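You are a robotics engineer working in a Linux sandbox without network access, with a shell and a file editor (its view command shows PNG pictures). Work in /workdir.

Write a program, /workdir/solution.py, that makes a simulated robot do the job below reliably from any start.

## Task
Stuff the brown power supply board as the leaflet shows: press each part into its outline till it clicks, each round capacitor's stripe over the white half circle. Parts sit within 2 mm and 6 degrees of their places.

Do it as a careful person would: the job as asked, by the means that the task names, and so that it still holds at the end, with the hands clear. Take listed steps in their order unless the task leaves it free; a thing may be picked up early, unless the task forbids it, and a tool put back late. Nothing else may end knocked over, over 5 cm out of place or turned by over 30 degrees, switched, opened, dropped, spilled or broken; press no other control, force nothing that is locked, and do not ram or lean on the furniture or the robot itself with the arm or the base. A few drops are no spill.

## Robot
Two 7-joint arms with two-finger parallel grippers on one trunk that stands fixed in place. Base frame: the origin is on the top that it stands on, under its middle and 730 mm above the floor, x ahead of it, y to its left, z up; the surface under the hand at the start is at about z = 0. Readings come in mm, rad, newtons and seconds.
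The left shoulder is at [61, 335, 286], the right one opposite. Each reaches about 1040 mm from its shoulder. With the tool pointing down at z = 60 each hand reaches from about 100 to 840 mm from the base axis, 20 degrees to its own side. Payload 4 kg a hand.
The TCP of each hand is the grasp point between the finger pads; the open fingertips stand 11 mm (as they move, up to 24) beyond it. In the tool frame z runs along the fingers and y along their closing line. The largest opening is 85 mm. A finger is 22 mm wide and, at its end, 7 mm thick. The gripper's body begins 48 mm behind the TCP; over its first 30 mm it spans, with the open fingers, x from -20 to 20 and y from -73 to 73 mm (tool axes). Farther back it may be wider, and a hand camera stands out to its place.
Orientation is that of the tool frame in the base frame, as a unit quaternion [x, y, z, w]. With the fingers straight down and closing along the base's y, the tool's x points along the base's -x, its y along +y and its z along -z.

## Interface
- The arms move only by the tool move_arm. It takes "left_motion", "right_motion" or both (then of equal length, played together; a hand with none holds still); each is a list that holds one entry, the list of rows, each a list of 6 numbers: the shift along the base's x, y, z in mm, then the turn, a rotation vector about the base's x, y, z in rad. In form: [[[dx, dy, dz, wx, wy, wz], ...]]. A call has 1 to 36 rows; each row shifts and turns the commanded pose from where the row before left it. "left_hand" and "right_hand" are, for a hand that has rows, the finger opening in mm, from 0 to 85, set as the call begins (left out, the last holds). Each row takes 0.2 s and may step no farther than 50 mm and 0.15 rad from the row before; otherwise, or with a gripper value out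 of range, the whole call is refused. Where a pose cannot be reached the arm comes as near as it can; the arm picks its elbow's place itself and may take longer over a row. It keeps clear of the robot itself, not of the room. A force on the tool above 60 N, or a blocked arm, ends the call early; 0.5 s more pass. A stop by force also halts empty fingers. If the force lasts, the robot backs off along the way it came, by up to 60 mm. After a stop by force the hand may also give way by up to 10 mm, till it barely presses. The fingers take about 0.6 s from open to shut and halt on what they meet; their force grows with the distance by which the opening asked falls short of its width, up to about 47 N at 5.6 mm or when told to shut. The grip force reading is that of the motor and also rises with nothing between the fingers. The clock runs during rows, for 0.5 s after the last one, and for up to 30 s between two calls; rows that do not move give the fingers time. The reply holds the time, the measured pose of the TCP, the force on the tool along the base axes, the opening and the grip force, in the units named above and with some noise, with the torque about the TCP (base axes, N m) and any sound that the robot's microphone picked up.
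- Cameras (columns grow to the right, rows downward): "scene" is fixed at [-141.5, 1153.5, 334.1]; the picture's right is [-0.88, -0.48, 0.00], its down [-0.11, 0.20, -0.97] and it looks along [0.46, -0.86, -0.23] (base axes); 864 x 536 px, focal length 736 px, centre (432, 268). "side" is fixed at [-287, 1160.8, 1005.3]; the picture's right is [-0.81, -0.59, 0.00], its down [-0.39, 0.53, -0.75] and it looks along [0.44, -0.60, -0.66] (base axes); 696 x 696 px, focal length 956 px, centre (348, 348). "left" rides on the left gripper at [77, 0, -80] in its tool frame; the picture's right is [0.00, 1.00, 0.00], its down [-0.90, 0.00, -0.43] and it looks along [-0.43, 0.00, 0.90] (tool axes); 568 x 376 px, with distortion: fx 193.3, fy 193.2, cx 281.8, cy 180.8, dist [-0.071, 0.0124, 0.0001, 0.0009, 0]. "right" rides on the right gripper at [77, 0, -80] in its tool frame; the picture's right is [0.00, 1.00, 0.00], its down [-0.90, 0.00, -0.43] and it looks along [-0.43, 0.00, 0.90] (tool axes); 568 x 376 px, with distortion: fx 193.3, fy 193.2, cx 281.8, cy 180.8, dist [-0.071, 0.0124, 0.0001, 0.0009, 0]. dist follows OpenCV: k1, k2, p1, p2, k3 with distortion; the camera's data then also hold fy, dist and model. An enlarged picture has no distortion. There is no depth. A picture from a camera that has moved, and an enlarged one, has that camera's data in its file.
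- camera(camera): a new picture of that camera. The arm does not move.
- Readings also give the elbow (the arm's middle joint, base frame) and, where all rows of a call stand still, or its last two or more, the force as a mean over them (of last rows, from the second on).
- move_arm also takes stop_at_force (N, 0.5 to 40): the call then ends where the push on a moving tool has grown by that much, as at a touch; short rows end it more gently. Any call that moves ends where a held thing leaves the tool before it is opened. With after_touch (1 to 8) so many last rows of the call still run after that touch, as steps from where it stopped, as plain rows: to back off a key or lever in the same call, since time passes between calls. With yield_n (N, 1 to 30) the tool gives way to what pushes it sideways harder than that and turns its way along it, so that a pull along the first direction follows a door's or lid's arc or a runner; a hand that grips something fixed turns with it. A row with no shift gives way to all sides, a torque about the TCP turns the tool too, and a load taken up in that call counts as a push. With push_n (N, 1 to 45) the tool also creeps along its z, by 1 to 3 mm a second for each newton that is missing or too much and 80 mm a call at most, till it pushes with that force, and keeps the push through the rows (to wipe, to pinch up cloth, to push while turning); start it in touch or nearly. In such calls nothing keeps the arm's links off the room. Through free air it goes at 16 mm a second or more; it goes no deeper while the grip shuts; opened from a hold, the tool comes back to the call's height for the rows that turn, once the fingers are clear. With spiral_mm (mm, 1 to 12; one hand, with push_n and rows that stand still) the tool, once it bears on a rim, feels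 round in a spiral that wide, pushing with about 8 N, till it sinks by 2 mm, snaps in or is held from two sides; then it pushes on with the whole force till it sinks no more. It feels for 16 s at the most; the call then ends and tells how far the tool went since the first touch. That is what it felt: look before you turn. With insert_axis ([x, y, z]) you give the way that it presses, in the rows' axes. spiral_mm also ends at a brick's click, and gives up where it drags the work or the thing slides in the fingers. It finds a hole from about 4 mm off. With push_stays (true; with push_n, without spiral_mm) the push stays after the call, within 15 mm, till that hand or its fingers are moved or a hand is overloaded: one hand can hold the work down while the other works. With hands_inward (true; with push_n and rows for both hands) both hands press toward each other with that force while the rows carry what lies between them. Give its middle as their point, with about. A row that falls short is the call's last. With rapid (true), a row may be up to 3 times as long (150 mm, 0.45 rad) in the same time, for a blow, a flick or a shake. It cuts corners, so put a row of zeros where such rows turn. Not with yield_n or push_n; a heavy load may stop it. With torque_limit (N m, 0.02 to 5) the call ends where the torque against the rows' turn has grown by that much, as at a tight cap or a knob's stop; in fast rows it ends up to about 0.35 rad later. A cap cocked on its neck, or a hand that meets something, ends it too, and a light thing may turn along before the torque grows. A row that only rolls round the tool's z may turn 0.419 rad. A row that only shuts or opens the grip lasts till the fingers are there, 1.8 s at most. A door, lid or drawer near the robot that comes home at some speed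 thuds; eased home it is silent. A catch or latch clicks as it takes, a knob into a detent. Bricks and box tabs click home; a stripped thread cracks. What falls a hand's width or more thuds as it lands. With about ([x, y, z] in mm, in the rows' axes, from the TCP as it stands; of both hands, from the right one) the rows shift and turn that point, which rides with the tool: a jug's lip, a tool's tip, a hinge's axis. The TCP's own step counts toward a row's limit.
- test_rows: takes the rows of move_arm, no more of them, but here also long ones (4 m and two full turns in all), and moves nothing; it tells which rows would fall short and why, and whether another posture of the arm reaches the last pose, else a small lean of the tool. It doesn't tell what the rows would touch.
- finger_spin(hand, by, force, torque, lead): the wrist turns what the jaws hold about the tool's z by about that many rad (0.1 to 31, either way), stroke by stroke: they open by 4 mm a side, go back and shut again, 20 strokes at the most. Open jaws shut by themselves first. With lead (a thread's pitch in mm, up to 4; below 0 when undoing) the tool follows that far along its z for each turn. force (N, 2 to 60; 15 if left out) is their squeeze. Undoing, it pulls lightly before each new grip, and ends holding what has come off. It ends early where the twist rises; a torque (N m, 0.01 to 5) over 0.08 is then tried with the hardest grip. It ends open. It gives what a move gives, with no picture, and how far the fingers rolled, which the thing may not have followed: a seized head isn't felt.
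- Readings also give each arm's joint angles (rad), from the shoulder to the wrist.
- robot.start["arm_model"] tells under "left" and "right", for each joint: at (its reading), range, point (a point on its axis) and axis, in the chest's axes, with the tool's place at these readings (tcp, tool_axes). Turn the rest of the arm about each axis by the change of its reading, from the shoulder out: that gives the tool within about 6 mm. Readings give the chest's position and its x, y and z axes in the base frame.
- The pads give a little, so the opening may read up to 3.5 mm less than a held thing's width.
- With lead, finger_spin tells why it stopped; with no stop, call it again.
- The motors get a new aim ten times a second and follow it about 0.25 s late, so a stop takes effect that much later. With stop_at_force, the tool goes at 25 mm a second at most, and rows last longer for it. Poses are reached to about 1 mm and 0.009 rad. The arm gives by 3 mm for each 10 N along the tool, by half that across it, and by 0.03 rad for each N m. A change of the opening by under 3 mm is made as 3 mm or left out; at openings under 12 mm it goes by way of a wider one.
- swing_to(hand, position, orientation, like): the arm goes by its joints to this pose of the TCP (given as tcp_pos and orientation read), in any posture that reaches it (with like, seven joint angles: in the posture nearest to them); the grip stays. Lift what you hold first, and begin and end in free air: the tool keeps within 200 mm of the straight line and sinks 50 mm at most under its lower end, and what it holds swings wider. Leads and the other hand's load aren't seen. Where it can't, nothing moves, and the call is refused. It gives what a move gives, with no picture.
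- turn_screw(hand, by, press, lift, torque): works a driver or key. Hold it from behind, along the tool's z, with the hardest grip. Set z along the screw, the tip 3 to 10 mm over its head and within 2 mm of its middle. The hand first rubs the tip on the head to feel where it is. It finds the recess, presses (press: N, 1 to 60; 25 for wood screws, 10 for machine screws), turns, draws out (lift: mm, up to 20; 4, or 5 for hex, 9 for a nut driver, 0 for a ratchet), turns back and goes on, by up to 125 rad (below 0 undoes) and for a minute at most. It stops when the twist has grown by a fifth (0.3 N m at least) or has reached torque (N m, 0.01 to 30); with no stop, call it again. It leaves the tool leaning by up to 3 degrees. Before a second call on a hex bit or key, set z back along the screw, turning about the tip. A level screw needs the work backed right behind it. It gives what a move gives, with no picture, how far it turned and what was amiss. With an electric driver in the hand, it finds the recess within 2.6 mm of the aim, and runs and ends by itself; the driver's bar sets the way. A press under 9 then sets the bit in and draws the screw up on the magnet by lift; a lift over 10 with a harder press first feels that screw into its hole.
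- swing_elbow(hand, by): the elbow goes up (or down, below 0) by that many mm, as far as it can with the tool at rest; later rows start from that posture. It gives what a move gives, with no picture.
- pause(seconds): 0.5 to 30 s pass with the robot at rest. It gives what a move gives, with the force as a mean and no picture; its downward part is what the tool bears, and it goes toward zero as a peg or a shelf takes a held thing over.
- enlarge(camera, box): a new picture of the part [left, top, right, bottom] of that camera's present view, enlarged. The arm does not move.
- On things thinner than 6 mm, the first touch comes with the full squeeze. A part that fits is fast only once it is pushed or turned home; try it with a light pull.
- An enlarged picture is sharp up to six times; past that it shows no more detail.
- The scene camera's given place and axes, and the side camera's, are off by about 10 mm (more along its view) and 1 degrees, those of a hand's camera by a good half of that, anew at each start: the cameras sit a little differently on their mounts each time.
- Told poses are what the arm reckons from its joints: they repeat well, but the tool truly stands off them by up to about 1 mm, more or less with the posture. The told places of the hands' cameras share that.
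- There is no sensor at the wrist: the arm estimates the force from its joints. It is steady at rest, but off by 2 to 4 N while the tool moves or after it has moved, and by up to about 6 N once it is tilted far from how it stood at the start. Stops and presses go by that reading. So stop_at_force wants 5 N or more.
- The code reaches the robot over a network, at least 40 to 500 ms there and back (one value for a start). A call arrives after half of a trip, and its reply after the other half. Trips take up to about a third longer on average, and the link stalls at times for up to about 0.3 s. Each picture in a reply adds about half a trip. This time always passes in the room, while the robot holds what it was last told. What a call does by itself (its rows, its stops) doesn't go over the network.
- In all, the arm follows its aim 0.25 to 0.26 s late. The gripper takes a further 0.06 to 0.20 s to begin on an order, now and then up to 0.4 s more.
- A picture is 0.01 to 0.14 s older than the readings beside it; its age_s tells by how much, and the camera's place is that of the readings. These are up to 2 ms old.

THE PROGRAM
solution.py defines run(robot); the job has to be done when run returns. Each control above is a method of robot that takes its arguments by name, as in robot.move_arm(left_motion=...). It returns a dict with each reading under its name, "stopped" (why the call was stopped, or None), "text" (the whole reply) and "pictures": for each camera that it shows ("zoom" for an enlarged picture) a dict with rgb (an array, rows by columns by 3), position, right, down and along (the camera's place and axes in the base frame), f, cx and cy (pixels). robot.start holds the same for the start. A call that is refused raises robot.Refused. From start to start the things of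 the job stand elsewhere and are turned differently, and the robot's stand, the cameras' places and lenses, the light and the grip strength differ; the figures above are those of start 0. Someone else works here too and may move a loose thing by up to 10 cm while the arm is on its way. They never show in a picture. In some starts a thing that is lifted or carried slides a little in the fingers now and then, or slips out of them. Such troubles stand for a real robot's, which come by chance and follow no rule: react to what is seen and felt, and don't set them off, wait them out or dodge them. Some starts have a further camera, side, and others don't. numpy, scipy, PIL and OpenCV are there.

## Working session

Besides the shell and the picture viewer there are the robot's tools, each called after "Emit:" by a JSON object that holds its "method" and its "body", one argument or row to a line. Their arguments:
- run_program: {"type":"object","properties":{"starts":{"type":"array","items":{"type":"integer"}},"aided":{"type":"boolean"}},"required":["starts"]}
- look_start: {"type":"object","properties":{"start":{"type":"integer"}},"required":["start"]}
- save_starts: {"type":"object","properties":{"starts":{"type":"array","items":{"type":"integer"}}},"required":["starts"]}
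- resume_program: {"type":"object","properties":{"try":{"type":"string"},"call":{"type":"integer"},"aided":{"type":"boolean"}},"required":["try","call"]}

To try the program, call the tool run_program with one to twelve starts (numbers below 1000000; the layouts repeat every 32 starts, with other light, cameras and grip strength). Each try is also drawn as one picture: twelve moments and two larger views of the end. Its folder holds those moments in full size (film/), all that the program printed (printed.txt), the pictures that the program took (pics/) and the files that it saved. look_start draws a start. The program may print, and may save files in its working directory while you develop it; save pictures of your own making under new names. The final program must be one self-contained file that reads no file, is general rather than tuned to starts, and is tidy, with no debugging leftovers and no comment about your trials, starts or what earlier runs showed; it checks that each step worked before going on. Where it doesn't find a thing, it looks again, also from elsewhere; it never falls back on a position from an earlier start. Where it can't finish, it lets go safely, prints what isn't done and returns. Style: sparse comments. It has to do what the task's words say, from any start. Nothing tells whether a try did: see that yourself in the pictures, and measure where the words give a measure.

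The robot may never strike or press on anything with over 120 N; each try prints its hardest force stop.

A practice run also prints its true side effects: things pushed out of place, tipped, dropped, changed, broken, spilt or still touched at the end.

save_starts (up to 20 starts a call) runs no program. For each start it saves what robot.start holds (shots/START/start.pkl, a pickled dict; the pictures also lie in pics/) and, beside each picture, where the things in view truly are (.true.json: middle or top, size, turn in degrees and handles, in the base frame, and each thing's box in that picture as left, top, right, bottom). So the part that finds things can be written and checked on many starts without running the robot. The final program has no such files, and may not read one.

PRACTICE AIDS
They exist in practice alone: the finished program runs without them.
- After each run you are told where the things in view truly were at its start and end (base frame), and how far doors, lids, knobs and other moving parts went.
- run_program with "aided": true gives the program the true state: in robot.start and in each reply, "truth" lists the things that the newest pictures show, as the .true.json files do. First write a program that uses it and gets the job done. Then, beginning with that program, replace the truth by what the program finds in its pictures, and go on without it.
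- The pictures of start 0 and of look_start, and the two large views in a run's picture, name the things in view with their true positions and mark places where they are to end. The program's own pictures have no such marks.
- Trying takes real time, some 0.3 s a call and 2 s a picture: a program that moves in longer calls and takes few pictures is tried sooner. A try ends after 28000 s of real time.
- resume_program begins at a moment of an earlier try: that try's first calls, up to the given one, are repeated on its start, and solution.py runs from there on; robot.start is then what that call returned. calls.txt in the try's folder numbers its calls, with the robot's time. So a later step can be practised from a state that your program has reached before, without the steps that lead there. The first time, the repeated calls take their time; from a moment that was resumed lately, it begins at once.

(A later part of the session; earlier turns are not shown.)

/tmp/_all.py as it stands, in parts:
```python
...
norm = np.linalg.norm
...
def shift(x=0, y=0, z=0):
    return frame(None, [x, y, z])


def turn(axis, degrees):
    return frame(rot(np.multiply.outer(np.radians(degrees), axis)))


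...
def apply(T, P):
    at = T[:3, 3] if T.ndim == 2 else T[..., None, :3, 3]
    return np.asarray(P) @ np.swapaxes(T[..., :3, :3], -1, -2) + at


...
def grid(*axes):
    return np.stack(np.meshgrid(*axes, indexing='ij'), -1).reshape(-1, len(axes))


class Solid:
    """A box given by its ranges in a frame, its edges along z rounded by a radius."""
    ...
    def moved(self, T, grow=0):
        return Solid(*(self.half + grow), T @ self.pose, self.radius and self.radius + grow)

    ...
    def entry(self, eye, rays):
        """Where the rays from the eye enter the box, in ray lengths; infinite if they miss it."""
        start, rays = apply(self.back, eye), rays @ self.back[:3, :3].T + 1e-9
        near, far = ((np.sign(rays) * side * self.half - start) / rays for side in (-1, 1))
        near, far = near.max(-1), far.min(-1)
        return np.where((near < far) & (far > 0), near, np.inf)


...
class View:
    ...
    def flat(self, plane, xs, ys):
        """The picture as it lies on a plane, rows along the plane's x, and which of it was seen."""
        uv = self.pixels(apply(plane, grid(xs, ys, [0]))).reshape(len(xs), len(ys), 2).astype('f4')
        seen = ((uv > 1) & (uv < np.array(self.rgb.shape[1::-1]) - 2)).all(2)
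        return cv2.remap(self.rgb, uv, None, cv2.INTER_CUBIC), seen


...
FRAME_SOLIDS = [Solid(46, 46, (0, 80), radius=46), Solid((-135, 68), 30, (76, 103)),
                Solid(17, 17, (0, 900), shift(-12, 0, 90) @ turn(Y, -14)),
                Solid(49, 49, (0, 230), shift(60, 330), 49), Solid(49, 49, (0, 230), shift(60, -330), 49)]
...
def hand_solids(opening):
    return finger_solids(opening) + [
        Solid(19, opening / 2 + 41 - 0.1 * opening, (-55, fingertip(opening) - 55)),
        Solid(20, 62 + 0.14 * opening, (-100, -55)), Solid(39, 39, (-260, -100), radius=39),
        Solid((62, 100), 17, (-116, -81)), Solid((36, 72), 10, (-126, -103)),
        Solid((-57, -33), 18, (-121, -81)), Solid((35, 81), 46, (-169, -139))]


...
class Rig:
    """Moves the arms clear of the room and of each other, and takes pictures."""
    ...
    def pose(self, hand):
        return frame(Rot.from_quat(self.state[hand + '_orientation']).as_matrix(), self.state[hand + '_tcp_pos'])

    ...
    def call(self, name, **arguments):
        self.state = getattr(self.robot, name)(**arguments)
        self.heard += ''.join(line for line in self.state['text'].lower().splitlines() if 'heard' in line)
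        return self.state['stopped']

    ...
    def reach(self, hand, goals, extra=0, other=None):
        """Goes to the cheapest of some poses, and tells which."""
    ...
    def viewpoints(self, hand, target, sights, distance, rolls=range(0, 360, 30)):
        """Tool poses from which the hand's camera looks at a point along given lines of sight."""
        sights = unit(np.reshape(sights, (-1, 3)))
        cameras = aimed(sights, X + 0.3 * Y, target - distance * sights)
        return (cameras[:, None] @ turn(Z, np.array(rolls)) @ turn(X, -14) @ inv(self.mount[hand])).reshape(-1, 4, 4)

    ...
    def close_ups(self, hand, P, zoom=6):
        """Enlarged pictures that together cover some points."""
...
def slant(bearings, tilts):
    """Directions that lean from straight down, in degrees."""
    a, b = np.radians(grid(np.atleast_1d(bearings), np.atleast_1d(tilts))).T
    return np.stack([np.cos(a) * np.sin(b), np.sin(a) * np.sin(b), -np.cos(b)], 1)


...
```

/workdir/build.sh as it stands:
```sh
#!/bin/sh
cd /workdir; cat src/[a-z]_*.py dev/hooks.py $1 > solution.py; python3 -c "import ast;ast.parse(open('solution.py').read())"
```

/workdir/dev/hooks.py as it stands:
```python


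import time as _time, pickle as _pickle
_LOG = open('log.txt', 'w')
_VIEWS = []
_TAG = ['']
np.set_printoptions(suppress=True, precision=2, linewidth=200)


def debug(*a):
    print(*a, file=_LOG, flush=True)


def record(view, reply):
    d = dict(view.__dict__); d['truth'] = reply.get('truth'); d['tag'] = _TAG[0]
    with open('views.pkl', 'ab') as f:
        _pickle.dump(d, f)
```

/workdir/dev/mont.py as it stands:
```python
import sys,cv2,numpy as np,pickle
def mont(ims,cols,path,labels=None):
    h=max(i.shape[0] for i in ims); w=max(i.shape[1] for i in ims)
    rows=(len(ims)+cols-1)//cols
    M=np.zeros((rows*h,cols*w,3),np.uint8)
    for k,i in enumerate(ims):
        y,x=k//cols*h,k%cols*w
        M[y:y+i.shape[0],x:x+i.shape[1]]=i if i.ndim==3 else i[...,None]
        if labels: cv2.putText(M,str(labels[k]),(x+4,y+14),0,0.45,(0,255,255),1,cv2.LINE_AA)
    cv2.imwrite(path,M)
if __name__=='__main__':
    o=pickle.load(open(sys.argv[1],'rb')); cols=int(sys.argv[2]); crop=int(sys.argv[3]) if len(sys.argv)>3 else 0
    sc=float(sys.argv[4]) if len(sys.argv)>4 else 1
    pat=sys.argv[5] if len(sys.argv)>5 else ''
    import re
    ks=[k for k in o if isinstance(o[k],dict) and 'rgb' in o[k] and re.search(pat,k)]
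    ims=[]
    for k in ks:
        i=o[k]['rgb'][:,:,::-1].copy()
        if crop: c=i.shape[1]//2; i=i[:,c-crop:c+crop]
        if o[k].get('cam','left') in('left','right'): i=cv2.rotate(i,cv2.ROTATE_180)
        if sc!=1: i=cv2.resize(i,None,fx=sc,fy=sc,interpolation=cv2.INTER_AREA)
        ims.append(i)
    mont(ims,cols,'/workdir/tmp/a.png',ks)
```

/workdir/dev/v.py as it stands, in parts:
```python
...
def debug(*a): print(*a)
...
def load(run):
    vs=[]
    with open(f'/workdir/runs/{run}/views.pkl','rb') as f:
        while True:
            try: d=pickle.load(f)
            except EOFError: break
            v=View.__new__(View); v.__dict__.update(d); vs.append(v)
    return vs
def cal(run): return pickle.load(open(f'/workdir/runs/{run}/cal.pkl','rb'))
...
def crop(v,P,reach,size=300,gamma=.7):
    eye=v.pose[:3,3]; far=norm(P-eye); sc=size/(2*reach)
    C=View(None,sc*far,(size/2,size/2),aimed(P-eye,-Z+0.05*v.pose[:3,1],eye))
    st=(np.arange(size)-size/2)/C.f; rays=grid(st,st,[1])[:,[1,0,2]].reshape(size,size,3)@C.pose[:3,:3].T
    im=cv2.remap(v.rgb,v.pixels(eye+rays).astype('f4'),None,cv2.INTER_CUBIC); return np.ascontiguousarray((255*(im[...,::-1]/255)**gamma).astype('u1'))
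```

Emit:
{"method": "run_program", "body": {
  "starts": [0,1,2,3,4,5,11,12],
  "aided": true
}}

```text
start 0: the program ran to its end; ended at 145 s after 99 calls; force stops 0; side effects: none; picture: runs/017_start0/film.png
truly, at the start (base frame, mm): short white header middle [471.0, 91.0, 5.0], turned 161.0 degrees; long cream header middle [501.0, 638.0, 5.0], turned -60.0 degrees; blue relay middle [475.0, 388.0, 8.0], turned -77.0 degrees; yellow block capacitor middle [44.0, 121.0, 6.0], turned 131.0 degrees; yellow block capacitor middle [159.0, 610.0, 6.0], turned -60.0 degrees; red dipped capacitor middle [571.0, 512.0, 6.0], turned 27.0 degrees; red dipped capacitor middle [474.0, 250.0, 6.0], turned 77.0 degrees; black round capacitor middle [658.0, -79.0, 6.0], turned 160.0 degrees; black round capacitor middle [307.0, 121.0, 6.0], turned 84.0 degrees; green round capacitor middle [184.0, 338.0, 8.0], turned 54.0 degrees; green round capacitor middle [520.0, 492.0, 8.0], turned 177.0 degrees; green round capacitor middle [186.0, 123.0, 8.0], turned 1.0 degrees; copper line choke middle [341.0, 456.0, 17.0], turned -172.0 degrees; copper line choke middle [438.0, 411.0, 9.0], turned 97.0 degrees; small teal transformer middle [444.0, 198.0, 10.0], turned 122.0 degrees; large yellow transformer middle [146.0, 224.0, 17.0], turned 108.0 degrees
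truly, at the end (base frame, mm): short white header middle [471.0, 91.0, 5.0], turned 161.0 degrees; long cream header middle [501.0, 638.0, 5.0], turned -60.0 degrees; blue relay middle [475.0, 388.0, 8.0], turned -77.0 degrees; yellow block capacitor middle [44.0, 121.0, 6.0], turned 131.0 degrees; yellow block capacitor middle [159.0, 610.0, 6.0], turned -60.0 degrees; red dipped capacitor middle [571.0, 512.0, 6.0], turned 27.0 degrees; red dipped capacitor middle [474.0, 250.0, 6.0], turned 77.0 degrees; black round capacitor middle [658.0, -79.0, 6.0], turned 160.0 degrees; black round capacitor middle [307.0, 121.0, 6.0], turned 84.0 degrees; green round capacitor middle [184.0, 338.0, 8.0], turned 54.0 degrees; green round capacitor middle [520.0, 492.0, 8.0], turned 177.0 degrees; green round capacitor middle [186.0, 123.0, 8.0], turned 1.0 degrees; copper line choke middle [341.0, 456.0, 17.0], turned -172.0 degrees; copper line choke middle [438.0, 411.0, 9.0], turned 97.0 degrees; small teal transformer middle [444.0, 198.0, 10.0], turned 122.0 degrees; large yellow transformer middle [146.0, 224.0, 17.0], turned 108.0 degrees

start 1: the program ran to its end; ended at 145 s after 98 calls; force stops 0; side effects: none; picture: runs/017_start1/film.png
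truly, at the start (base frame, mm): short white header middle [255.0, 102.0, 5.0], turned 56.0 degrees; long cream header middle [178.0, 575.0, 5.0], turned 140.0 degrees; blue relay middle [489.0, 661.0, 8.0], turned 18.0 degrees; yellow block capacitor middle [94.0, -16.0, 6.0], turned -31.0 degrees; yellow block capacitor middle [173.0, 382.0, 6.0], turned -105.0 degrees; red dipped capacitor middle [429.0, 268.0, 6.0], turned -5.0 degrees; red dipped capacitor middle [573.0, 545.0, 6.0], turned -170.0 degrees; black round capacitor middle [172.0, 227.0, 6.0], turned 39.0 degrees; black round capacitor middle [427.0, 55.0, 6.0], turned 152.0 degrees; green round capacitor middle [451.0, 428.0, 8.0], turned 108.0 degrees; green round capacitor middle [188.0, 514.0, 8.0], turned 61.0 degrees; green round capacitor middle [534.0, -124.0, 8.0], turned 158.0 degrees; copper line choke middle [475.0, 400.0, 9.0], turned -76.0 degrees; copper line choke middle [438.0, 169.0, 9.0], turned 61.0 degrees; small teal transformer middle [518.0, -62.0, 10.0], turned 72.0 degrees; large yellow transformer middle [362.0, -175.0, 17.0], turned -111.0 degrees
truly, at the end (base frame, mm): short white header middle [255.0, 102.0, 5.0], turned 56.0 degrees; long cream header middle [178.0, 575.0, 5.0], turned 140.0 degrees; blue relay middle [489.0, 661.0, 8.0], turned 18.0 degrees; yellow block capacitor middle [94.0, -16.0, 6.0], turned -31.0 degrees; yellow block capacitor middle [173.0, 382.0, 6.0], turned -105.0 degrees; red dipped capacitor middle [429.0, 268.0, 6.0], turned -5.0 degrees; red dipped capacitor middle [573.0, 545.0, 6.0], turned -170.0 degrees; black round capacitor middle [172.0, 227.0, 6.0], turned 39.0 degrees; black round capacitor middle [427.0, 55.0, 6.0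], turned 152.0 degrees; green round capacitor middle [451.0, 428.0, 8.0], turned 108.0 degrees; green round capacitor middle [188.0, 514.0, 8.0], turned 61.0 degrees; green round capacitor middle [534.0, -124.0, 8.0], turned 158.0 degrees; copper line choke middle [475.0, 400.0, 9.0], turned -76.0 degrees; copper line choke middle [438.0, 169.0, 9.0], turned 61.0 degrees; small teal transformer middle [518.0, -62.0, 10.0], turned 72.0 degrees; large yellow transformer middle [362.0, -175.0, 17.0], turned -111.0 degrees

start 2: the program ran to its end; ended at 105 s after 98 calls; force stops 0; side effects: none; picture: runs/017_start2/film.png
truly, at the start (base frame, mm): short white header middle [397.0, -9.0, 5.0], turned 99.0 degrees; long cream header middle [450.0, 329.0, 5.0], turned 4.0 degrees; blue relay middle [195.0, 537.0, 8.0], turned -165.0 degrees; yellow block capacitor middle [135.0, 106.0, 6.0], turned 119.0 degrees; yellow block capacitor middle [394.0, 59.0, 6.0], turned -171.0 degrees; red dipped capacitor middle [379.0, 518.0, 6.0], turned 176.0 degrees; red dipped capacitor middle [431.0, 258.0, 6.0], turned 112.0 degrees; black round capacitor middle [145.0, -289.0, 6.0], turned 133.0 degrees; black round capacitor middle [382.0, -286.0, 6.0], turned 11.0 degrees; green round capacitor middle [464.0, 141.0, 8.0], turned -146.0 degrees; green round capacitor middle [202.0, 273.0, 8.0], turned -123.0 degrees; green round capacitor middle [306.0, -276.0, 8.0], turned -99.0 degrees; copper line choke middle [526.0, 410.0, 9.0], turned 53.0 degrees; copper line choke middle [300.0, 558.0, 9.0], turned 38.0 degrees; small teal transformer middle [551.0, -177.0, 10.0], turned 29.0 degrees; large yellow transformer middle [314.0, 22.0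, 17.0], turned 19.0 degrees
truly, at the end (base frame, mm): short white header middle [397.0, -9.0, 5.0], turned 99.0 degrees; long cream header middle [450.0, 329.0, 5.0], turned 4.0 degrees; blue relay middle [195.0, 537.0, 8.0], turned -165.0 degrees; yellow block capacitor middle [135.0, 106.0, 6.0], turned 119.0 degrees; yellow block capacitor middle [394.0, 59.0, 6.0], turned -171.0 degrees; red dipped capacitor middle [379.0, 518.0, 6.0], turned 176.0 degrees; red dipped capacitor middle [431.0, 258.0, 6.0], turned 112.0 degrees; black round capacitor middle [145.0, -289.0, 6.0], turned 133.0 degrees; black round capacitor middle [382.0, -286.0, 6.0], turned 11.0 degrees; green round capacitor middle [464.0, 141.0, 8.0], turned -146.0 degrees; green round capacitor middle [202.0, 273.0, 8.0], turned -123.0 degrees; green round capacitor middle [306.0, -276.0, 8.0], turned -99.0 degrees; copper line choke middle [526.0, 410.0, 9.0], turned 53.0 degrees; copper line choke middle [300.0, 558.0, 9.0], turned 38.0 degrees; small teal transformer middle [551.0, -177.0, 10.0], turned 29.0 degrees; large yellow transformer middle [314.0, 22.0, 17.0], turned 19.0 degrees

start 3: the program ran to its end; ended at 102 s after 98 calls; force stops 0; side effects: none; picture: runs/017_start3/film.png
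truly, at the start (base frame, mm): short white header middle [157.0, 107.0, 5.0], turned 45.0 degrees; long cream header middle [414.0, 637.0, 5.0], turned 15.0 degrees; blue relay middle [153.0, 577.0, 8.0], turned -131.0 degrees; yellow block capacitor middle [420.0, -176.0, 6.0], turned 59.0 degrees; yellow block capacitor middle [427.0, 273.0, 6.0], turned -77.0 degrees; red dipped capacitor middle [115.0, 406.0, 6.0], turned 130.0 degrees; red dipped capacitor middle [193.0, 282.0, 6.0], turned -157.0 degrees; black round capacitor middle [398.0, 133.0, 6.0], turned 42.0 degrees; black round capacitor middle [226.0, 118.0, 6.0], turned 146.0 degrees; green round capacitor middle [346.0, 660.0, 8.0], turned -97.0 degrees; green round capacitor middle [164.0, 377.0, 8.0], turned -139.0 degrees; green round capacitor middle [477.0, -180.0, 8.0], turned -137.0 degrees; copper line choke middle [524.0, 579.0, 9.0], turned -20.0 degrees; copper line choke middle [465.0, 413.0, 9.0], turned -33.0 degrees; small teal transformer middle [427.0, 56.0, 10.0], turned 115.0 degrees; large yellow transformer middle [95.0, 198.0, 17.0], turned -174.0 degrees
truly, at the end (base frame, mm): short white header middle [157.0, 107.0, 5.0], turned 45.0 degrees; long cream header middle [414.0, 637.0, 5.0], turned 15.0 degrees; blue relay middle [153.0, 577.0, 8.0], turned -131.0 degrees; yellow block capacitor middle [420.0, -176.0, 6.0], turned 59.0 degrees; yellow block capacitor middle [427.0, 273.0, 6.0], turned -77.0 degrees; red dipped capacitor middle [115.0, 406.0, 6.0], turned 130.0 degrees; red dipped capacitor middle [193.0, 282.0, 6.0], turned -157.0 degrees; black round capacitor middle [398.0, 133.0, 6.0], turned 42.0 degrees; black round capacitor middle [226.0, 118.0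, 6.0], turned 146.0 degrees; green round capacitor middle [346.0, 660.0, 8.0], turned -97.0 degrees; green round capacitor middle [164.0, 377.0, 8.0], turned -139.0 degrees; green round capacitor middle [477.0, -180.0, 8.0], turned -137.0 degrees; copper line choke middle [524.0, 579.0, 9.0], turned -20.0 degrees; copper line choke middle [465.0, 413.0, 9.0], turned -33.0 degrees; small teal transformer middle [427.0, 56.0, 10.0], turned 115.0 degrees; large yellow transformer middle [95.0, 198.0, 17.0], turned -174.0 degrees

start 4: the program ran to its end; ended at 117 s after 97 calls; force stops 0; side effects: none; picture: runs/017_start4/film.png
truly, at the start (base frame, mm): short white header middle [284.0, 40.0, 5.0], turned 125.0 degrees; long cream header middle [150.0, 242.0, 5.0], turned -135.0 degrees; blue relay middle [372.0, 579.0, 8.0], turned 7.0 degrees; yellow block capacitor middle [267.0, -22.0, 6.0], turned -41.0 degrees; yellow block capacitor middle [387.0, 172.0, 7.0], turned -91.0 degrees; red dipped capacitor middle [285.0, 628.0, 6.0], turned 107.0 degrees; red dipped capacitor middle [415.0, 642.0, 6.0], turned -171.0 degrees; black round capacitor middle [121.0, -120.0, 6.0], turned -141.0 degrees; black round capacitor middle [335.0, 111.0, 6.0], turned -35.0 degrees; green round capacitor middle [457.0, 554.0, 8.0], turned -134.0 degrees; green round capacitor middle [98.0, 205.0, 8.0], turned -82.0 degrees; green round capacitor middle [401.0, -213.0, 8.0], turned -89.0 degrees; copper line choke middle [315.0, 403.0, 14.0], turned 0.0 degrees; copper line choke middle [420.0, 239.0, 9.0], turned -6.0 degrees; small teal transformer middle [115.0, -44.0, 10.0], turned -83.0 degrees; large yellow transformer middle [595.0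, -117.0, 17.0], turned -160.0 degrees
truly, at the end (base frame, mm): short white header middle [284.0, 40.0, 5.0], turned 125.0 degrees; long cream header middle [150.0, 242.0, 5.0], turned -135.0 degrees; blue relay middle [372.0, 579.0, 8.0], turned 7.0 degrees; yellow block capacitor middle [267.0, -22.0, 6.0], turned -41.0 degrees; yellow block capacitor middle [387.0, 172.0, 7.0], turned -91.0 degrees; red dipped capacitor middle [285.0, 628.0, 6.0], turned 107.0 degrees; red dipped capacitor middle [415.0, 642.0, 6.0], turned -171.0 degrees; black round capacitor middle [121.0, -120.0, 6.0], turned -141.0 degrees; black round capacitor middle [335.0, 111.0, 6.0], turned -35.0 degrees; green round capacitor middle [457.0, 554.0, 8.0], turned -134.0 degrees; green round capacitor middle [98.0, 205.0, 8.0], turned -82.0 degrees; green round capacitor middle [401.0, -213.0, 8.0], turned -89.0 degrees; copper line choke middle [315.0, 403.0, 14.0], turned 0.0 degrees; copper line choke middle [420.0, 239.0, 9.0], turned -6.0 degrees; small teal transformer middle [115.0, -44.0, 10.0], turned -83.0 degrees; large yellow transformer middle [595.0, -117.0, 17.0], turned -160.0 degrees

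start 5: the program ran to its end; ended at 89 s after 93 calls; force stops 0; side effects: none; picture: runs/017_start5/film.png
truly, at the start (base frame, mm): short white header middle [98.0, 129.0, 5.0], turned 178.0 degrees; long cream header middle [259.0, 769.0, 5.0], turned 7.0 degrees; blue relay middle [431.0, 476.0, 8.0], turned -66.0 degrees; yellow block capacitor middle [464.0, 359.0, 6.0], turned 171.0 degrees; yellow block capacitor middle [594.0, 595.0, 6.0], turned -67.0 degrees; red dipped capacitor middle [575.0, 652.0, 6.0], turned -102.0 degrees; red dipped capacitor middle [114.0, 495.0, 6.0], turned -2.0 degrees; black round capacitor middle [417.0, 260.0, 6.0], turned -106.0 degrees; black round capacitor middle [159.0, 369.0, 6.0], turned 130.0 degrees; green round capacitor middle [369.0, 741.0, 8.0], turned -97.0 degrees; green round capacitor middle [148.0, 557.0, 8.0], turned 85.0 degrees; green round capacitor middle [420.0, -52.0, 12.0], turned -127.0 degrees; copper line choke middle [520.0, 731.0, 9.0], turned -123.0 degrees; copper line choke middle [475.0, 307.0, 9.0], turned -82.0 degrees; small teal transformer middle [182.0, 315.0, 10.0], turned -18.0 degrees; large yellow transformer middle [313.0, 188.0, 17.0], turned 157.0 degrees
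truly, at the end (base frame, mm): short white header middle [98.0, 129.0, 5.0], turned 178.0 degrees; long cream header middle [259.0, 769.0, 5.0], turned 7.0 degrees; blue relay middle [431.0, 476.0, 8.0], turned -66.0 degrees; yellow block capacitor middle [464.0, 359.0, 6.0], turned 171.0 degrees; yellow block capacitor middle [594.0, 595.0, 6.0], turned -67.0 degrees; red dipped capacitor middle [575.0, 652.0, 6.0], turned -102.0 degrees; red dipped capacitor middle [114.0, 495.0, 6.0], turned -2.0 degrees; black round capacitor middle [417.0, 260.0, 6.0], turned -106.0 degrees; black round capacitor middle [159.0, 369.0, 6.0], turned 130.0 degrees; green round capacitor middle [369.0, 741.0, 8.0], turned -97.0 degrees; green round capacitor middle [148.0, 557.0, 8.0], turned 85.0 degrees; green round capacitor middle [420.0, -52.0, 12.0], turned -127.0 degrees; copper line choke middle [520.0, 731.0, 9.0], turned -123.0 degrees; copper line choke middle [475.0, 307.0, 9.0], turned -82.0 degrees; small teal transformer middle [182.0, 315.0, 10.0], turned -18.0 degrees; large yellow transformer middle [313.0, 188.0, 17.0], turned 157.0 degrees

start 11: the program ran to its end; ended at 97 s after 93 calls; force stops 0; side effects: none; picture: runs/017_start11/film.png
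truly, at the start (base frame, mm): short white header middle [601.0, 75.0, 5.0], turned -148.0 degrees; long cream header middle [629.0, 604.0, 5.0], turned 71.0 degrees; blue relay middle [203.0, 612.0, 8.0], turned 19.0 degrees; yellow block capacitor middle [446.0, 221.0, 6.0], turned 85.0 degrees; yellow block capacitor middle [211.0, 417.0, 6.0], turned 28.0 degrees; red dipped capacitor middle [395.0, 766.0, 6.0], turned 130.0 degrees; red dipped capacitor middle [582.0, 644.0, 6.0], turned -36.0 degrees; black round capacitor middle [259.0, 271.0, 6.0], turned 6.0 degrees; black round capacitor middle [278.0, 229.0, 6.0], turned -120.0 degrees; green round capacitor middle [587.0, 612.0, 8.0], turned 178.0 degrees; green round capacitor middle [291.0, 757.0, 8.0], turned 27.0 degrees; green round capacitor middle [329.0, 125.0, 8.0], turned -108.0 degrees; copper line choke middle [163.0, 724.0, 9.0], turned -83.0 degrees; copper line choke middle [449.0, 474.0, 9.0], turned -140.0 degrees; small teal transformer middle [433.0, 120.0, 10.0], turned 37.0 degrees; large yellow transformer middle [421.0, -96.0, 17.0], turned -113.0 degrees
truly, at the end (base frame, mm): short white header middle [601.0, 75.0, 5.0], turned -148.0 degrees; long cream header middle [629.0, 604.0, 5.0], turned 71.0 degrees; blue relay middle [203.0, 612.0, 8.0], turned 19.0 degrees; yellow block capacitor middle [446.0, 221.0, 6.0], turned 85.0 degrees; yellow block capacitor middle [211.0, 417.0, 6.0], turned 28.0 degrees; red dipped capacitor middle [395.0, 766.0, 6.0], turned 130.0 degrees; red dipped capacitor middle [582.0, 644.0, 6.0], turned -36.0 degrees; black round capacitor middle [259.0, 271.0, 6.0], turned 6.0 degrees; black round capacitor middle [278.0, 229.0, 6.0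], turned -120.0 degrees; green round capacitor middle [587.0, 612.0, 8.0], turned 178.0 degrees; green round capacitor middle [291.0, 757.0, 8.0], turned 27.0 degrees; green round capacitor middle [329.0, 125.0, 8.0], turned -108.0 degrees; copper line choke middle [163.0, 724.0, 9.0], turned -83.0 degrees; copper line choke middle [449.0, 474.0, 9.0], turned -140.0 degrees; small teal transformer middle [433.0, 120.0, 10.0], turned 37.0 degrees; large yellow transformer middle [421.0, -96.0, 17.0], turned -113.0 degrees

start 12: the program ran to its end; ended at 118 s after 97 calls; force stops 0; side effects: none; picture: runs/017_start12/film.png
truly, at the start (base frame, mm): short white header middle [408.0, 13.0, 5.0], turned 3.0 degrees; long cream header middle [100.0, 579.0, 5.0], turned -127.0 degrees; blue relay middle [152.0, 511.0, 8.0], turned -49.0 degrees; yellow block capacitor middle [508.0, -78.0, 6.0], turned 90.0 degrees; yellow block capacitor middle [299.0, 630.0, 6.0], turned -165.0 degrees; red dipped capacitor middle [404.0, 216.0, 6.0], turned 22.0 degrees; red dipped capacitor middle [426.0, 307.0, 6.0], turned 14.0 degrees; black round capacitor middle [126.0, -92.0, 6.0], turned -6.0 degrees; black round capacitor middle [191.0, -229.0, 6.0], turned -11.0 degrees; green round capacitor middle [164.0, 232.0, 8.0], turned -106.0 degrees; green round capacitor middle [358.0, 589.0, 8.0], turned 2.0 degrees; green round capacitor middle [252.0, -23.0, 8.0], turned 152.0 degrees; copper line choke middle [194.0, 618.0, 9.0], turned -177.0 degrees; copper line choke middle [395.0, 395.0, 9.0], turned -174.0 degrees; small teal transformer middle [383.0, 144.0, 11.0], turned 15.0 degrees; large yellow transformer middle [297.0, 72.0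, 17.0], turned 42.0 degrees
truly, at the end (base frame, mm): short white header middle [408.0, 13.0, 5.0], turned 3.0 degrees; long cream header middle [100.0, 579.0, 5.0], turned -127.0 degrees; blue relay middle [152.0, 511.0, 8.0], turned -49.0 degrees; yellow block capacitor middle [508.0, -78.0, 6.0], turned 90.0 degrees; yellow block capacitor middle [299.0, 630.0, 6.0], turned -165.0 degrees; red dipped capacitor middle [404.0, 216.0, 6.0], turned 22.0 degrees; red dipped capacitor middle [426.0, 307.0, 6.0], turned 14.0 degrees; black round capacitor middle [126.0, -92.0, 6.0], turned -6.0 degrees; black round capacitor middle [191.0, -229.0, 6.0], turned -11.0 degrees; green round capacitor middle [164.0, 232.0, 8.0], turned -106.0 degrees; green round capacitor middle [358.0, 589.0, 8.0], turned 2.0 degrees; green round capacitor middle [252.0, -23.0, 8.0], turned 152.0 degrees; copper line choke middle [194.0, 618.0, 9.0], turned -177.0 degrees; copper line choke middle [395.0, 395.0, 9.0], turned -174.0 degrees; small teal transformer middle [383.0, 144.0, 11.0], turned 15.0 degrees; large yellow transformer middle [297.0, 72.0, 17.0], turned 42.0 degrees
```

```bash
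cd /workdir && rm -rf runs/014_* && cat runs/017_start*/log.txt | grep -E "board|trouble|cpu|refus" | awk 'NR%3!=1' ; cat >> dev/v.py <<'E'
def mosaic(vs,plane,xs,ys,gamma=.7):
    G=apply(plane,grid(xs,ys,[0])).reshape(len(xs),len(ys),3)
    out=np.zeros(G.shape,'u1'); best=np.full(G.shape[:2],1e9)
    for v in vs:
        im,seen=v.flat(plane,xs,ys)
        eye=v.pose[:3,3]; d=norm(G[...,:2]-eye[:2],axis=2)
        s=G[::4,::4]; hid=np.zeros(s.shape[:2],bool)
        for so in [x.moved(v.tool,3) for x in hand_solids(v.opening)[:8]]+FRAME_SOLIDS: hid|=so.entry(eye,s-eye)<1
        hid=cv2.resize(hid.astype('u1'),G.shape[1::-1],interpolation=0)
        d=d+1000*hid+(2000 if v.f<300 else 0)
        m=seen&(d<best); out[m]=im[m]; best[m]=d[m]
    return np.ascontiguousarray((255*(out[::-1,::-1,::-1]/255)**gamma).astype('u1'))
E
cat > /tmp/t.py <<'E'
exec(open('dev/v.py').read())
ims=[]
for s in (2,11):
    r='017_start%d'%s; B=cal(r)['board']; vs=[v for v in load(r) if v.tag.startswith('survey')]
    print(len(vs), sum(v.f>300 for v in vs))
    ims.append(mosaic(vs,shift(B[0,3],B[1,3],0),np.arange(-350,450,1.),np.arange(-780,500,1.)))
mont(ims,1,'tmp/a.png')
E
python3 /tmp/t.py
```

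```text
board [320.87 309.52  30.19] [-0. -1.  0.] 78.6 12.134050758
cpu 13.842089412
board [321.02 309.94  30.45] [-0. -1.  0.] 78.9 11.994977242000001
cpu 13.710084722000001
board [321.4  409.91  29.63] [ 0. -1. -0.] 55.7 9.160474191999999
cpu 10.812418772
board [270.63 259.6   30.2 ] [ 0. -1.  0.] 67.8 11.560474228
cpu 13.343526757000001
board [321.25 209.58  30.16] [-0. -1.  0.] 61.7 11.777812421
cpu 13.533949511
board [320.94 310.12  30.35] [-0. -1. -0.] 62.3 11.684489339999999
cpu 13.426607264
board [271.05 259.4   30.51] [-0. -1.  0.] 67.3 11.856330497
cpu 13.784024822
board [321.14 409.95  30.47] [ 0. -1. -0.] 54.5 8.9542258
cpu 10.576608224
40 32Traceback (most recent call last):
  File "/tmp/t.py", line 6, in <module>
    ims.append(mosaic(vs,shift(B[0,3],B[1,3],0),np.arange(-350,450,1.),np.arange(-780,500,1.)))
               ~~~~~~^^^^^^^^^^^^^^^^^^^^^^^^^^^^^^^^^^^^^^^^^^^^^^^^^^^^^^^^^^^^^^^^^^^^^^^^^
  File "<string>", line 50, in mosaic
OverflowError: Python integer 1000 out of bounds for uint8
```

View /workdir/tmp/a.png

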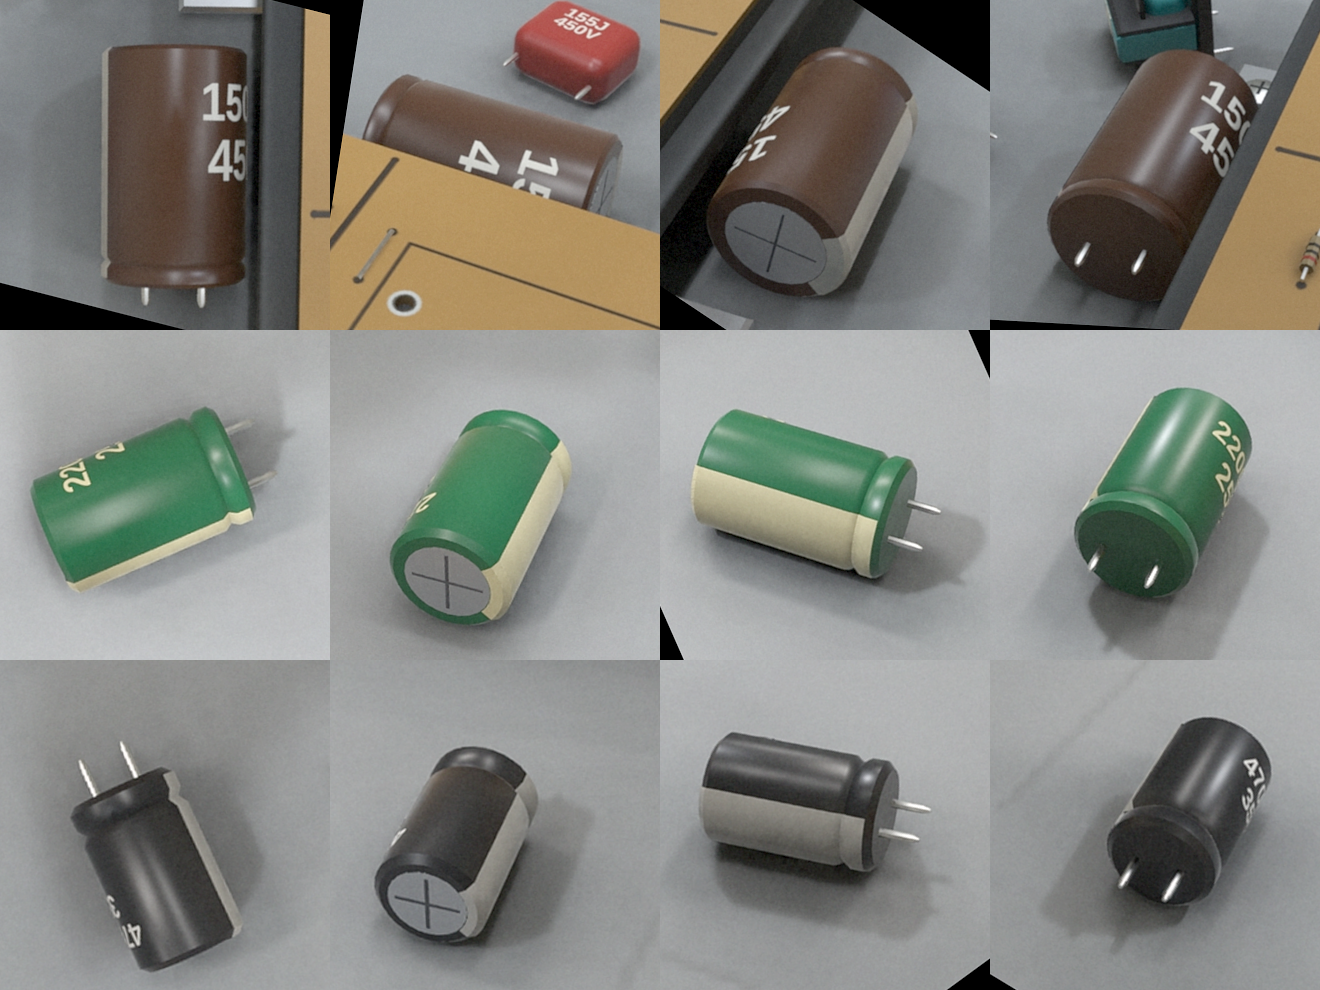

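```bash
cd /workdir && sed -i 's/d=d+1000\*hid/d=d+1000.*hid/' dev/v.py && rm tmp/a.png && python3 /tmp/t.py
```

```text
40 32
40 32
```

View /workdir/tmp/a.png

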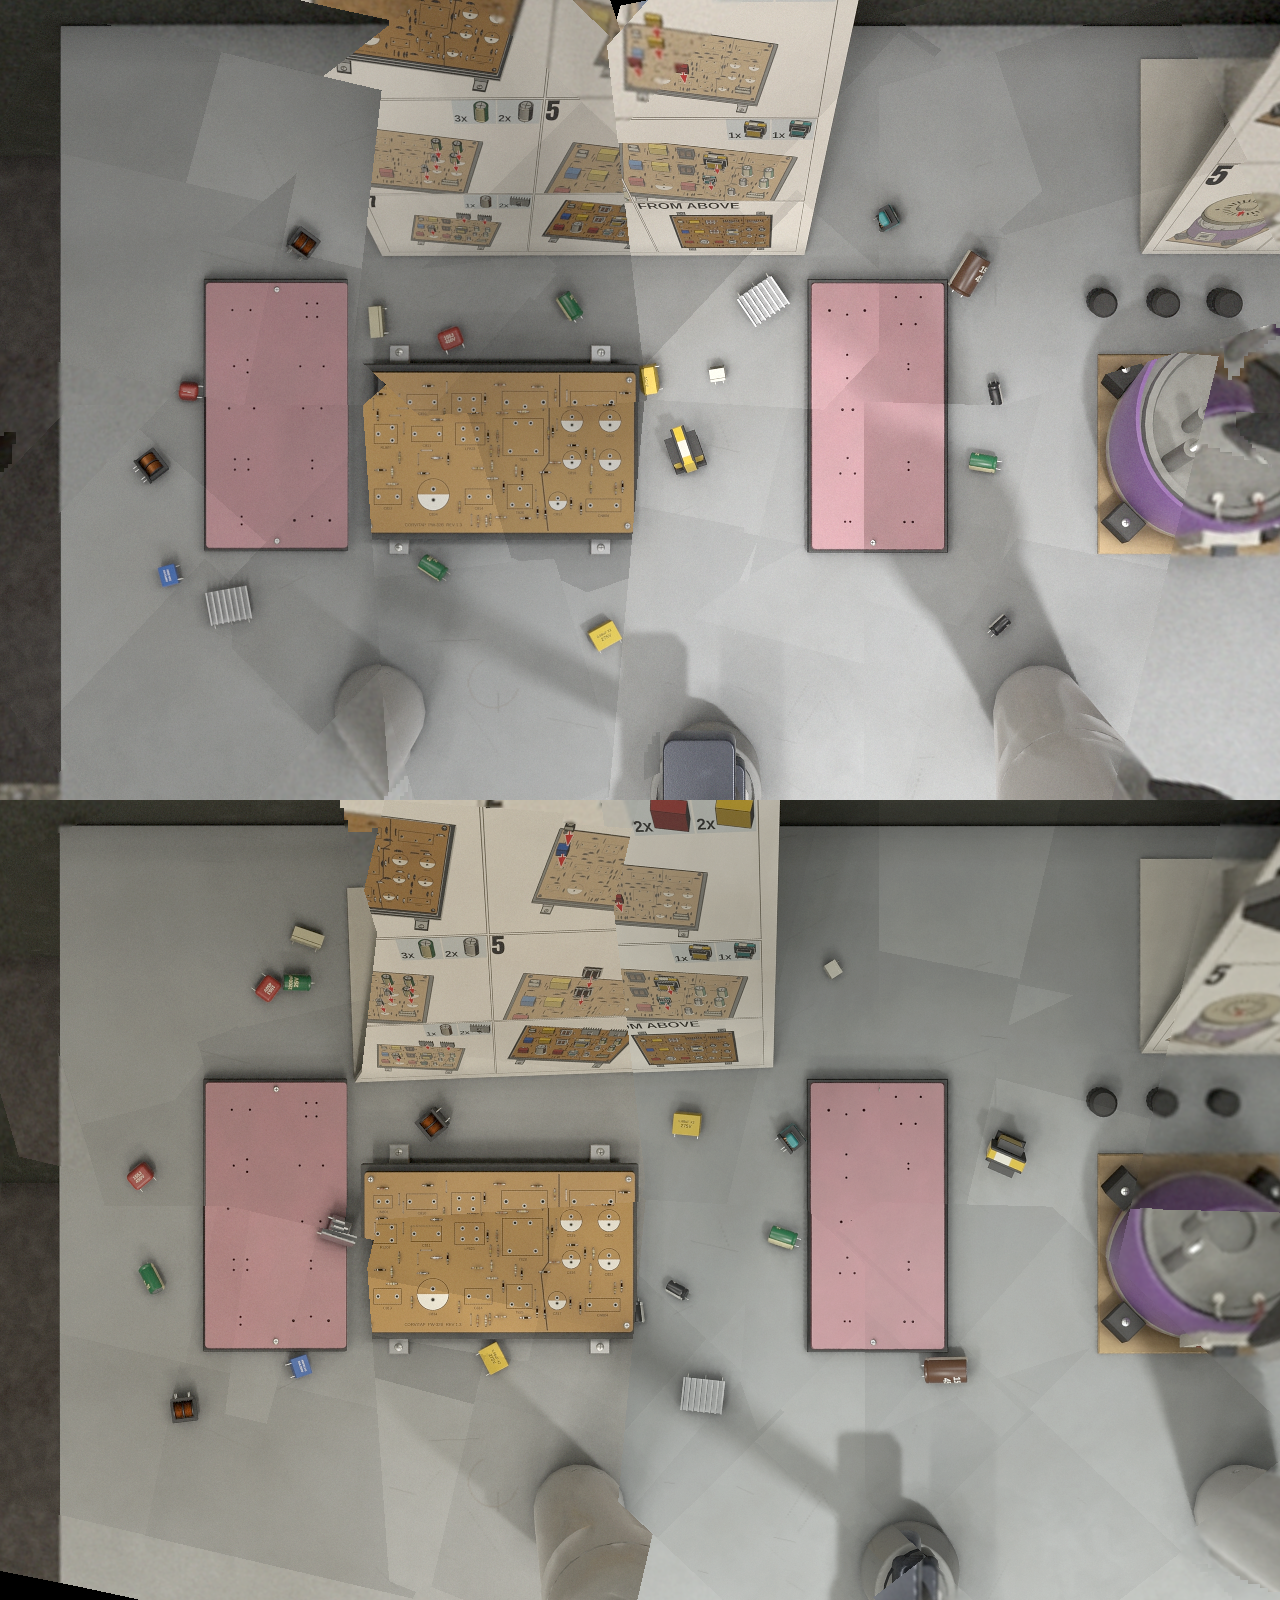

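```bash
cd /workdir && cat > dev/run_t.py <<'E'


def run(robot):
    rig = Rig(robot)
    c = _pickle.load(open('/workdir/runs/017_start0/cal.pkl', 'rb')); rig.mount = c['mount']; _pickle.dump(c, open('cal.pkl', 'wb')); B = c['board']
    rig.room = [Solid(3000, 3000, (-100, 18)), Solid((230, 410), (175, 445), (0, 34)), Solid((0, 400), (-20, 420), (0, 320), shift(515) @ turn(Y, 31)), Solid((0, 400), (-800, -330), (0, 320), shift(515) @ turn(Y, 31)), Solid((735, 900), 2000, (0, 2000)), Solid((200, 450), (-600, -290), (0, 130))]
    for name, P, bearings, dist in [('fixR', (115, -90, -15), [(45, 62), (80, 66), (5, 60), (20, 0)], 190), ('fixL', (-135, -90, -20), [(-45, 60), (-5, 55), (-80, 65), (0, 0)], 200),
                     ('padR', (310, -132, -25), [(-45, 60), (30, 60), (0, 0), (-85, 65)], 190), ('leaf', (-100, 260, 20), [(-80, 60), (-45, 50)], 300), ('leafR', (300, 260, 20), [(80, 60), (45, 50)], 300),
                     ('step', (100, 215, -8), [(0, 50)], 260), ('step', (230, 215, -8), [(0, 50)], 260), ('step', (100, 270, 180), [(0, 55)], 260), ('step', (230, 270, 180), [(0, 55)], 260)]:
        P = apply(B, np.array(P, float))
        for k, (a, t) in enumerate(bearings):
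            for h in ('left', 'right'):
                try:
                    rig.reach(h, rig.viewpoints(h, P, slant(a, t), dist))
                except Trouble as e:
                    debug(name, k, h, e); continue
                _TAG[0] = '%s %d' % (name, k)
                rig.call('pause', seconds=0.5)
                rig.close_ups(h, P[None], zoom=3 if 'leaf' in name else 6)
                break
E
./build.sh dev/run_t.py
```

```text
(no output)
```

Emit:
{"method": "run_program", "body": {
  "starts": [0],
  "aided": true
}}

```text
start 0: the program ran to its end; ended at 187 s after 72 calls; force stops 0; side effects: none; picture: runs/018_start0/film.png
truly, at the start (base frame, mm): short white header middle [471.0, 91.0, 5.0], turned 161.0 degrees; long cream header middle [501.0, 638.0, 5.0], turned -60.0 degrees; blue relay middle [475.0, 388.0, 8.0], turned -77.0 degrees; yellow block capacitor middle [44.0, 121.0, 6.0], turned 131.0 degrees; yellow block capacitor middle [159.0, 610.0, 6.0], turned -60.0 degrees; red dipped capacitor middle [571.0, 512.0, 6.0], turned 27.0 degrees; red dipped capacitor middle [474.0, 250.0, 6.0], turned 77.0 degrees; black round capacitor middle [658.0, -79.0, 6.0], turned 160.0 degrees; black round capacitor middle [307.0, 121.0, 6.0], turned 84.0 degrees; green round capacitor middle [184.0, 338.0, 8.0], turned 54.0 degrees; green round capacitor middle [520.0, 492.0, 8.0], turned 177.0 degrees; green round capacitor middle [186.0, 123.0, 8.0], turned 1.0 degrees; copper line choke middle [341.0, 456.0, 17.0], turned -172.0 degrees; copper line choke middle [438.0, 411.0, 9.0], turned 97.0 degrees; small teal transformer middle [444.0, 198.0, 10.0], turned 122.0 degrees; large yellow transformer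 middle [146.0, 224.0, 17.0], turned 108.0 degrees
truly, at the end (base frame, mm): short white header middle [471.0, 91.0, 5.0], turned 161.0 degrees; long cream header middle [501.0, 638.0, 5.0], turned -60.0 degrees; blue relay middle [475.0, 388.0, 8.0], turned -77.0 degrees; yellow block capacitor middle [44.0, 121.0, 6.0], turned 131.0 degrees; yellow block capacitor middle [159.0, 610.0, 6.0], turned -60.0 degrees; red dipped capacitor middle [571.0, 512.0, 6.0], turned 27.0 degrees; red dipped capacitor middle [474.0, 250.0, 6.0], turned 77.0 degrees; black round capacitor middle [307.0, 121.0, 6.0], turned 84.0 degrees; green round capacitor middle [184.0, 338.0, 8.0], turned 54.0 degrees; green round capacitor middle [520.0, 492.0, 8.0], turned 177.0 degrees; green round capacitor middle [186.0, 123.0, 8.0], turned 1.0 degrees; copper line choke middle [341.0, 456.0, 17.0], turned -172.0 degrees; copper line choke middle [438.0, 411.0, 9.0], turned 97.0 degrees; small teal transformer middle [444.0, 198.0, 10.0], turned 122.0 degrees; large yellow transformer middle [146.0, 224.0, 17.0], turned 108.0 degrees; finned heat sink middle [365.0, 139.0, 8.0], turned -86.0 degrees
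```

```bash
cd /workdir && cat runs/018_start0/log.txt; cat > /tmp/t.py <<'E'
exec(open('dev/v.py').read())
vs=load('018_start0')
ims=[]
for v in vs:
    P=v.pose[:3,3]+v.pose[:3,:3]@np.r_[(np.array([284,188])-v.centre)/v.f,1]*200
    ims.append(crop(v,P,200*200/v.f,330,0.55))
mont(ims,5,'tmp/a.png',[v.tag for v in vs])
E
python3 /tmp/t.py
```

```text
padR 0 left the left arm does not reach there
padR 3 left the left arm does not reach there
padR 3 right the right arm does not reach there
leafR 0 left the left arm does not reach there
```

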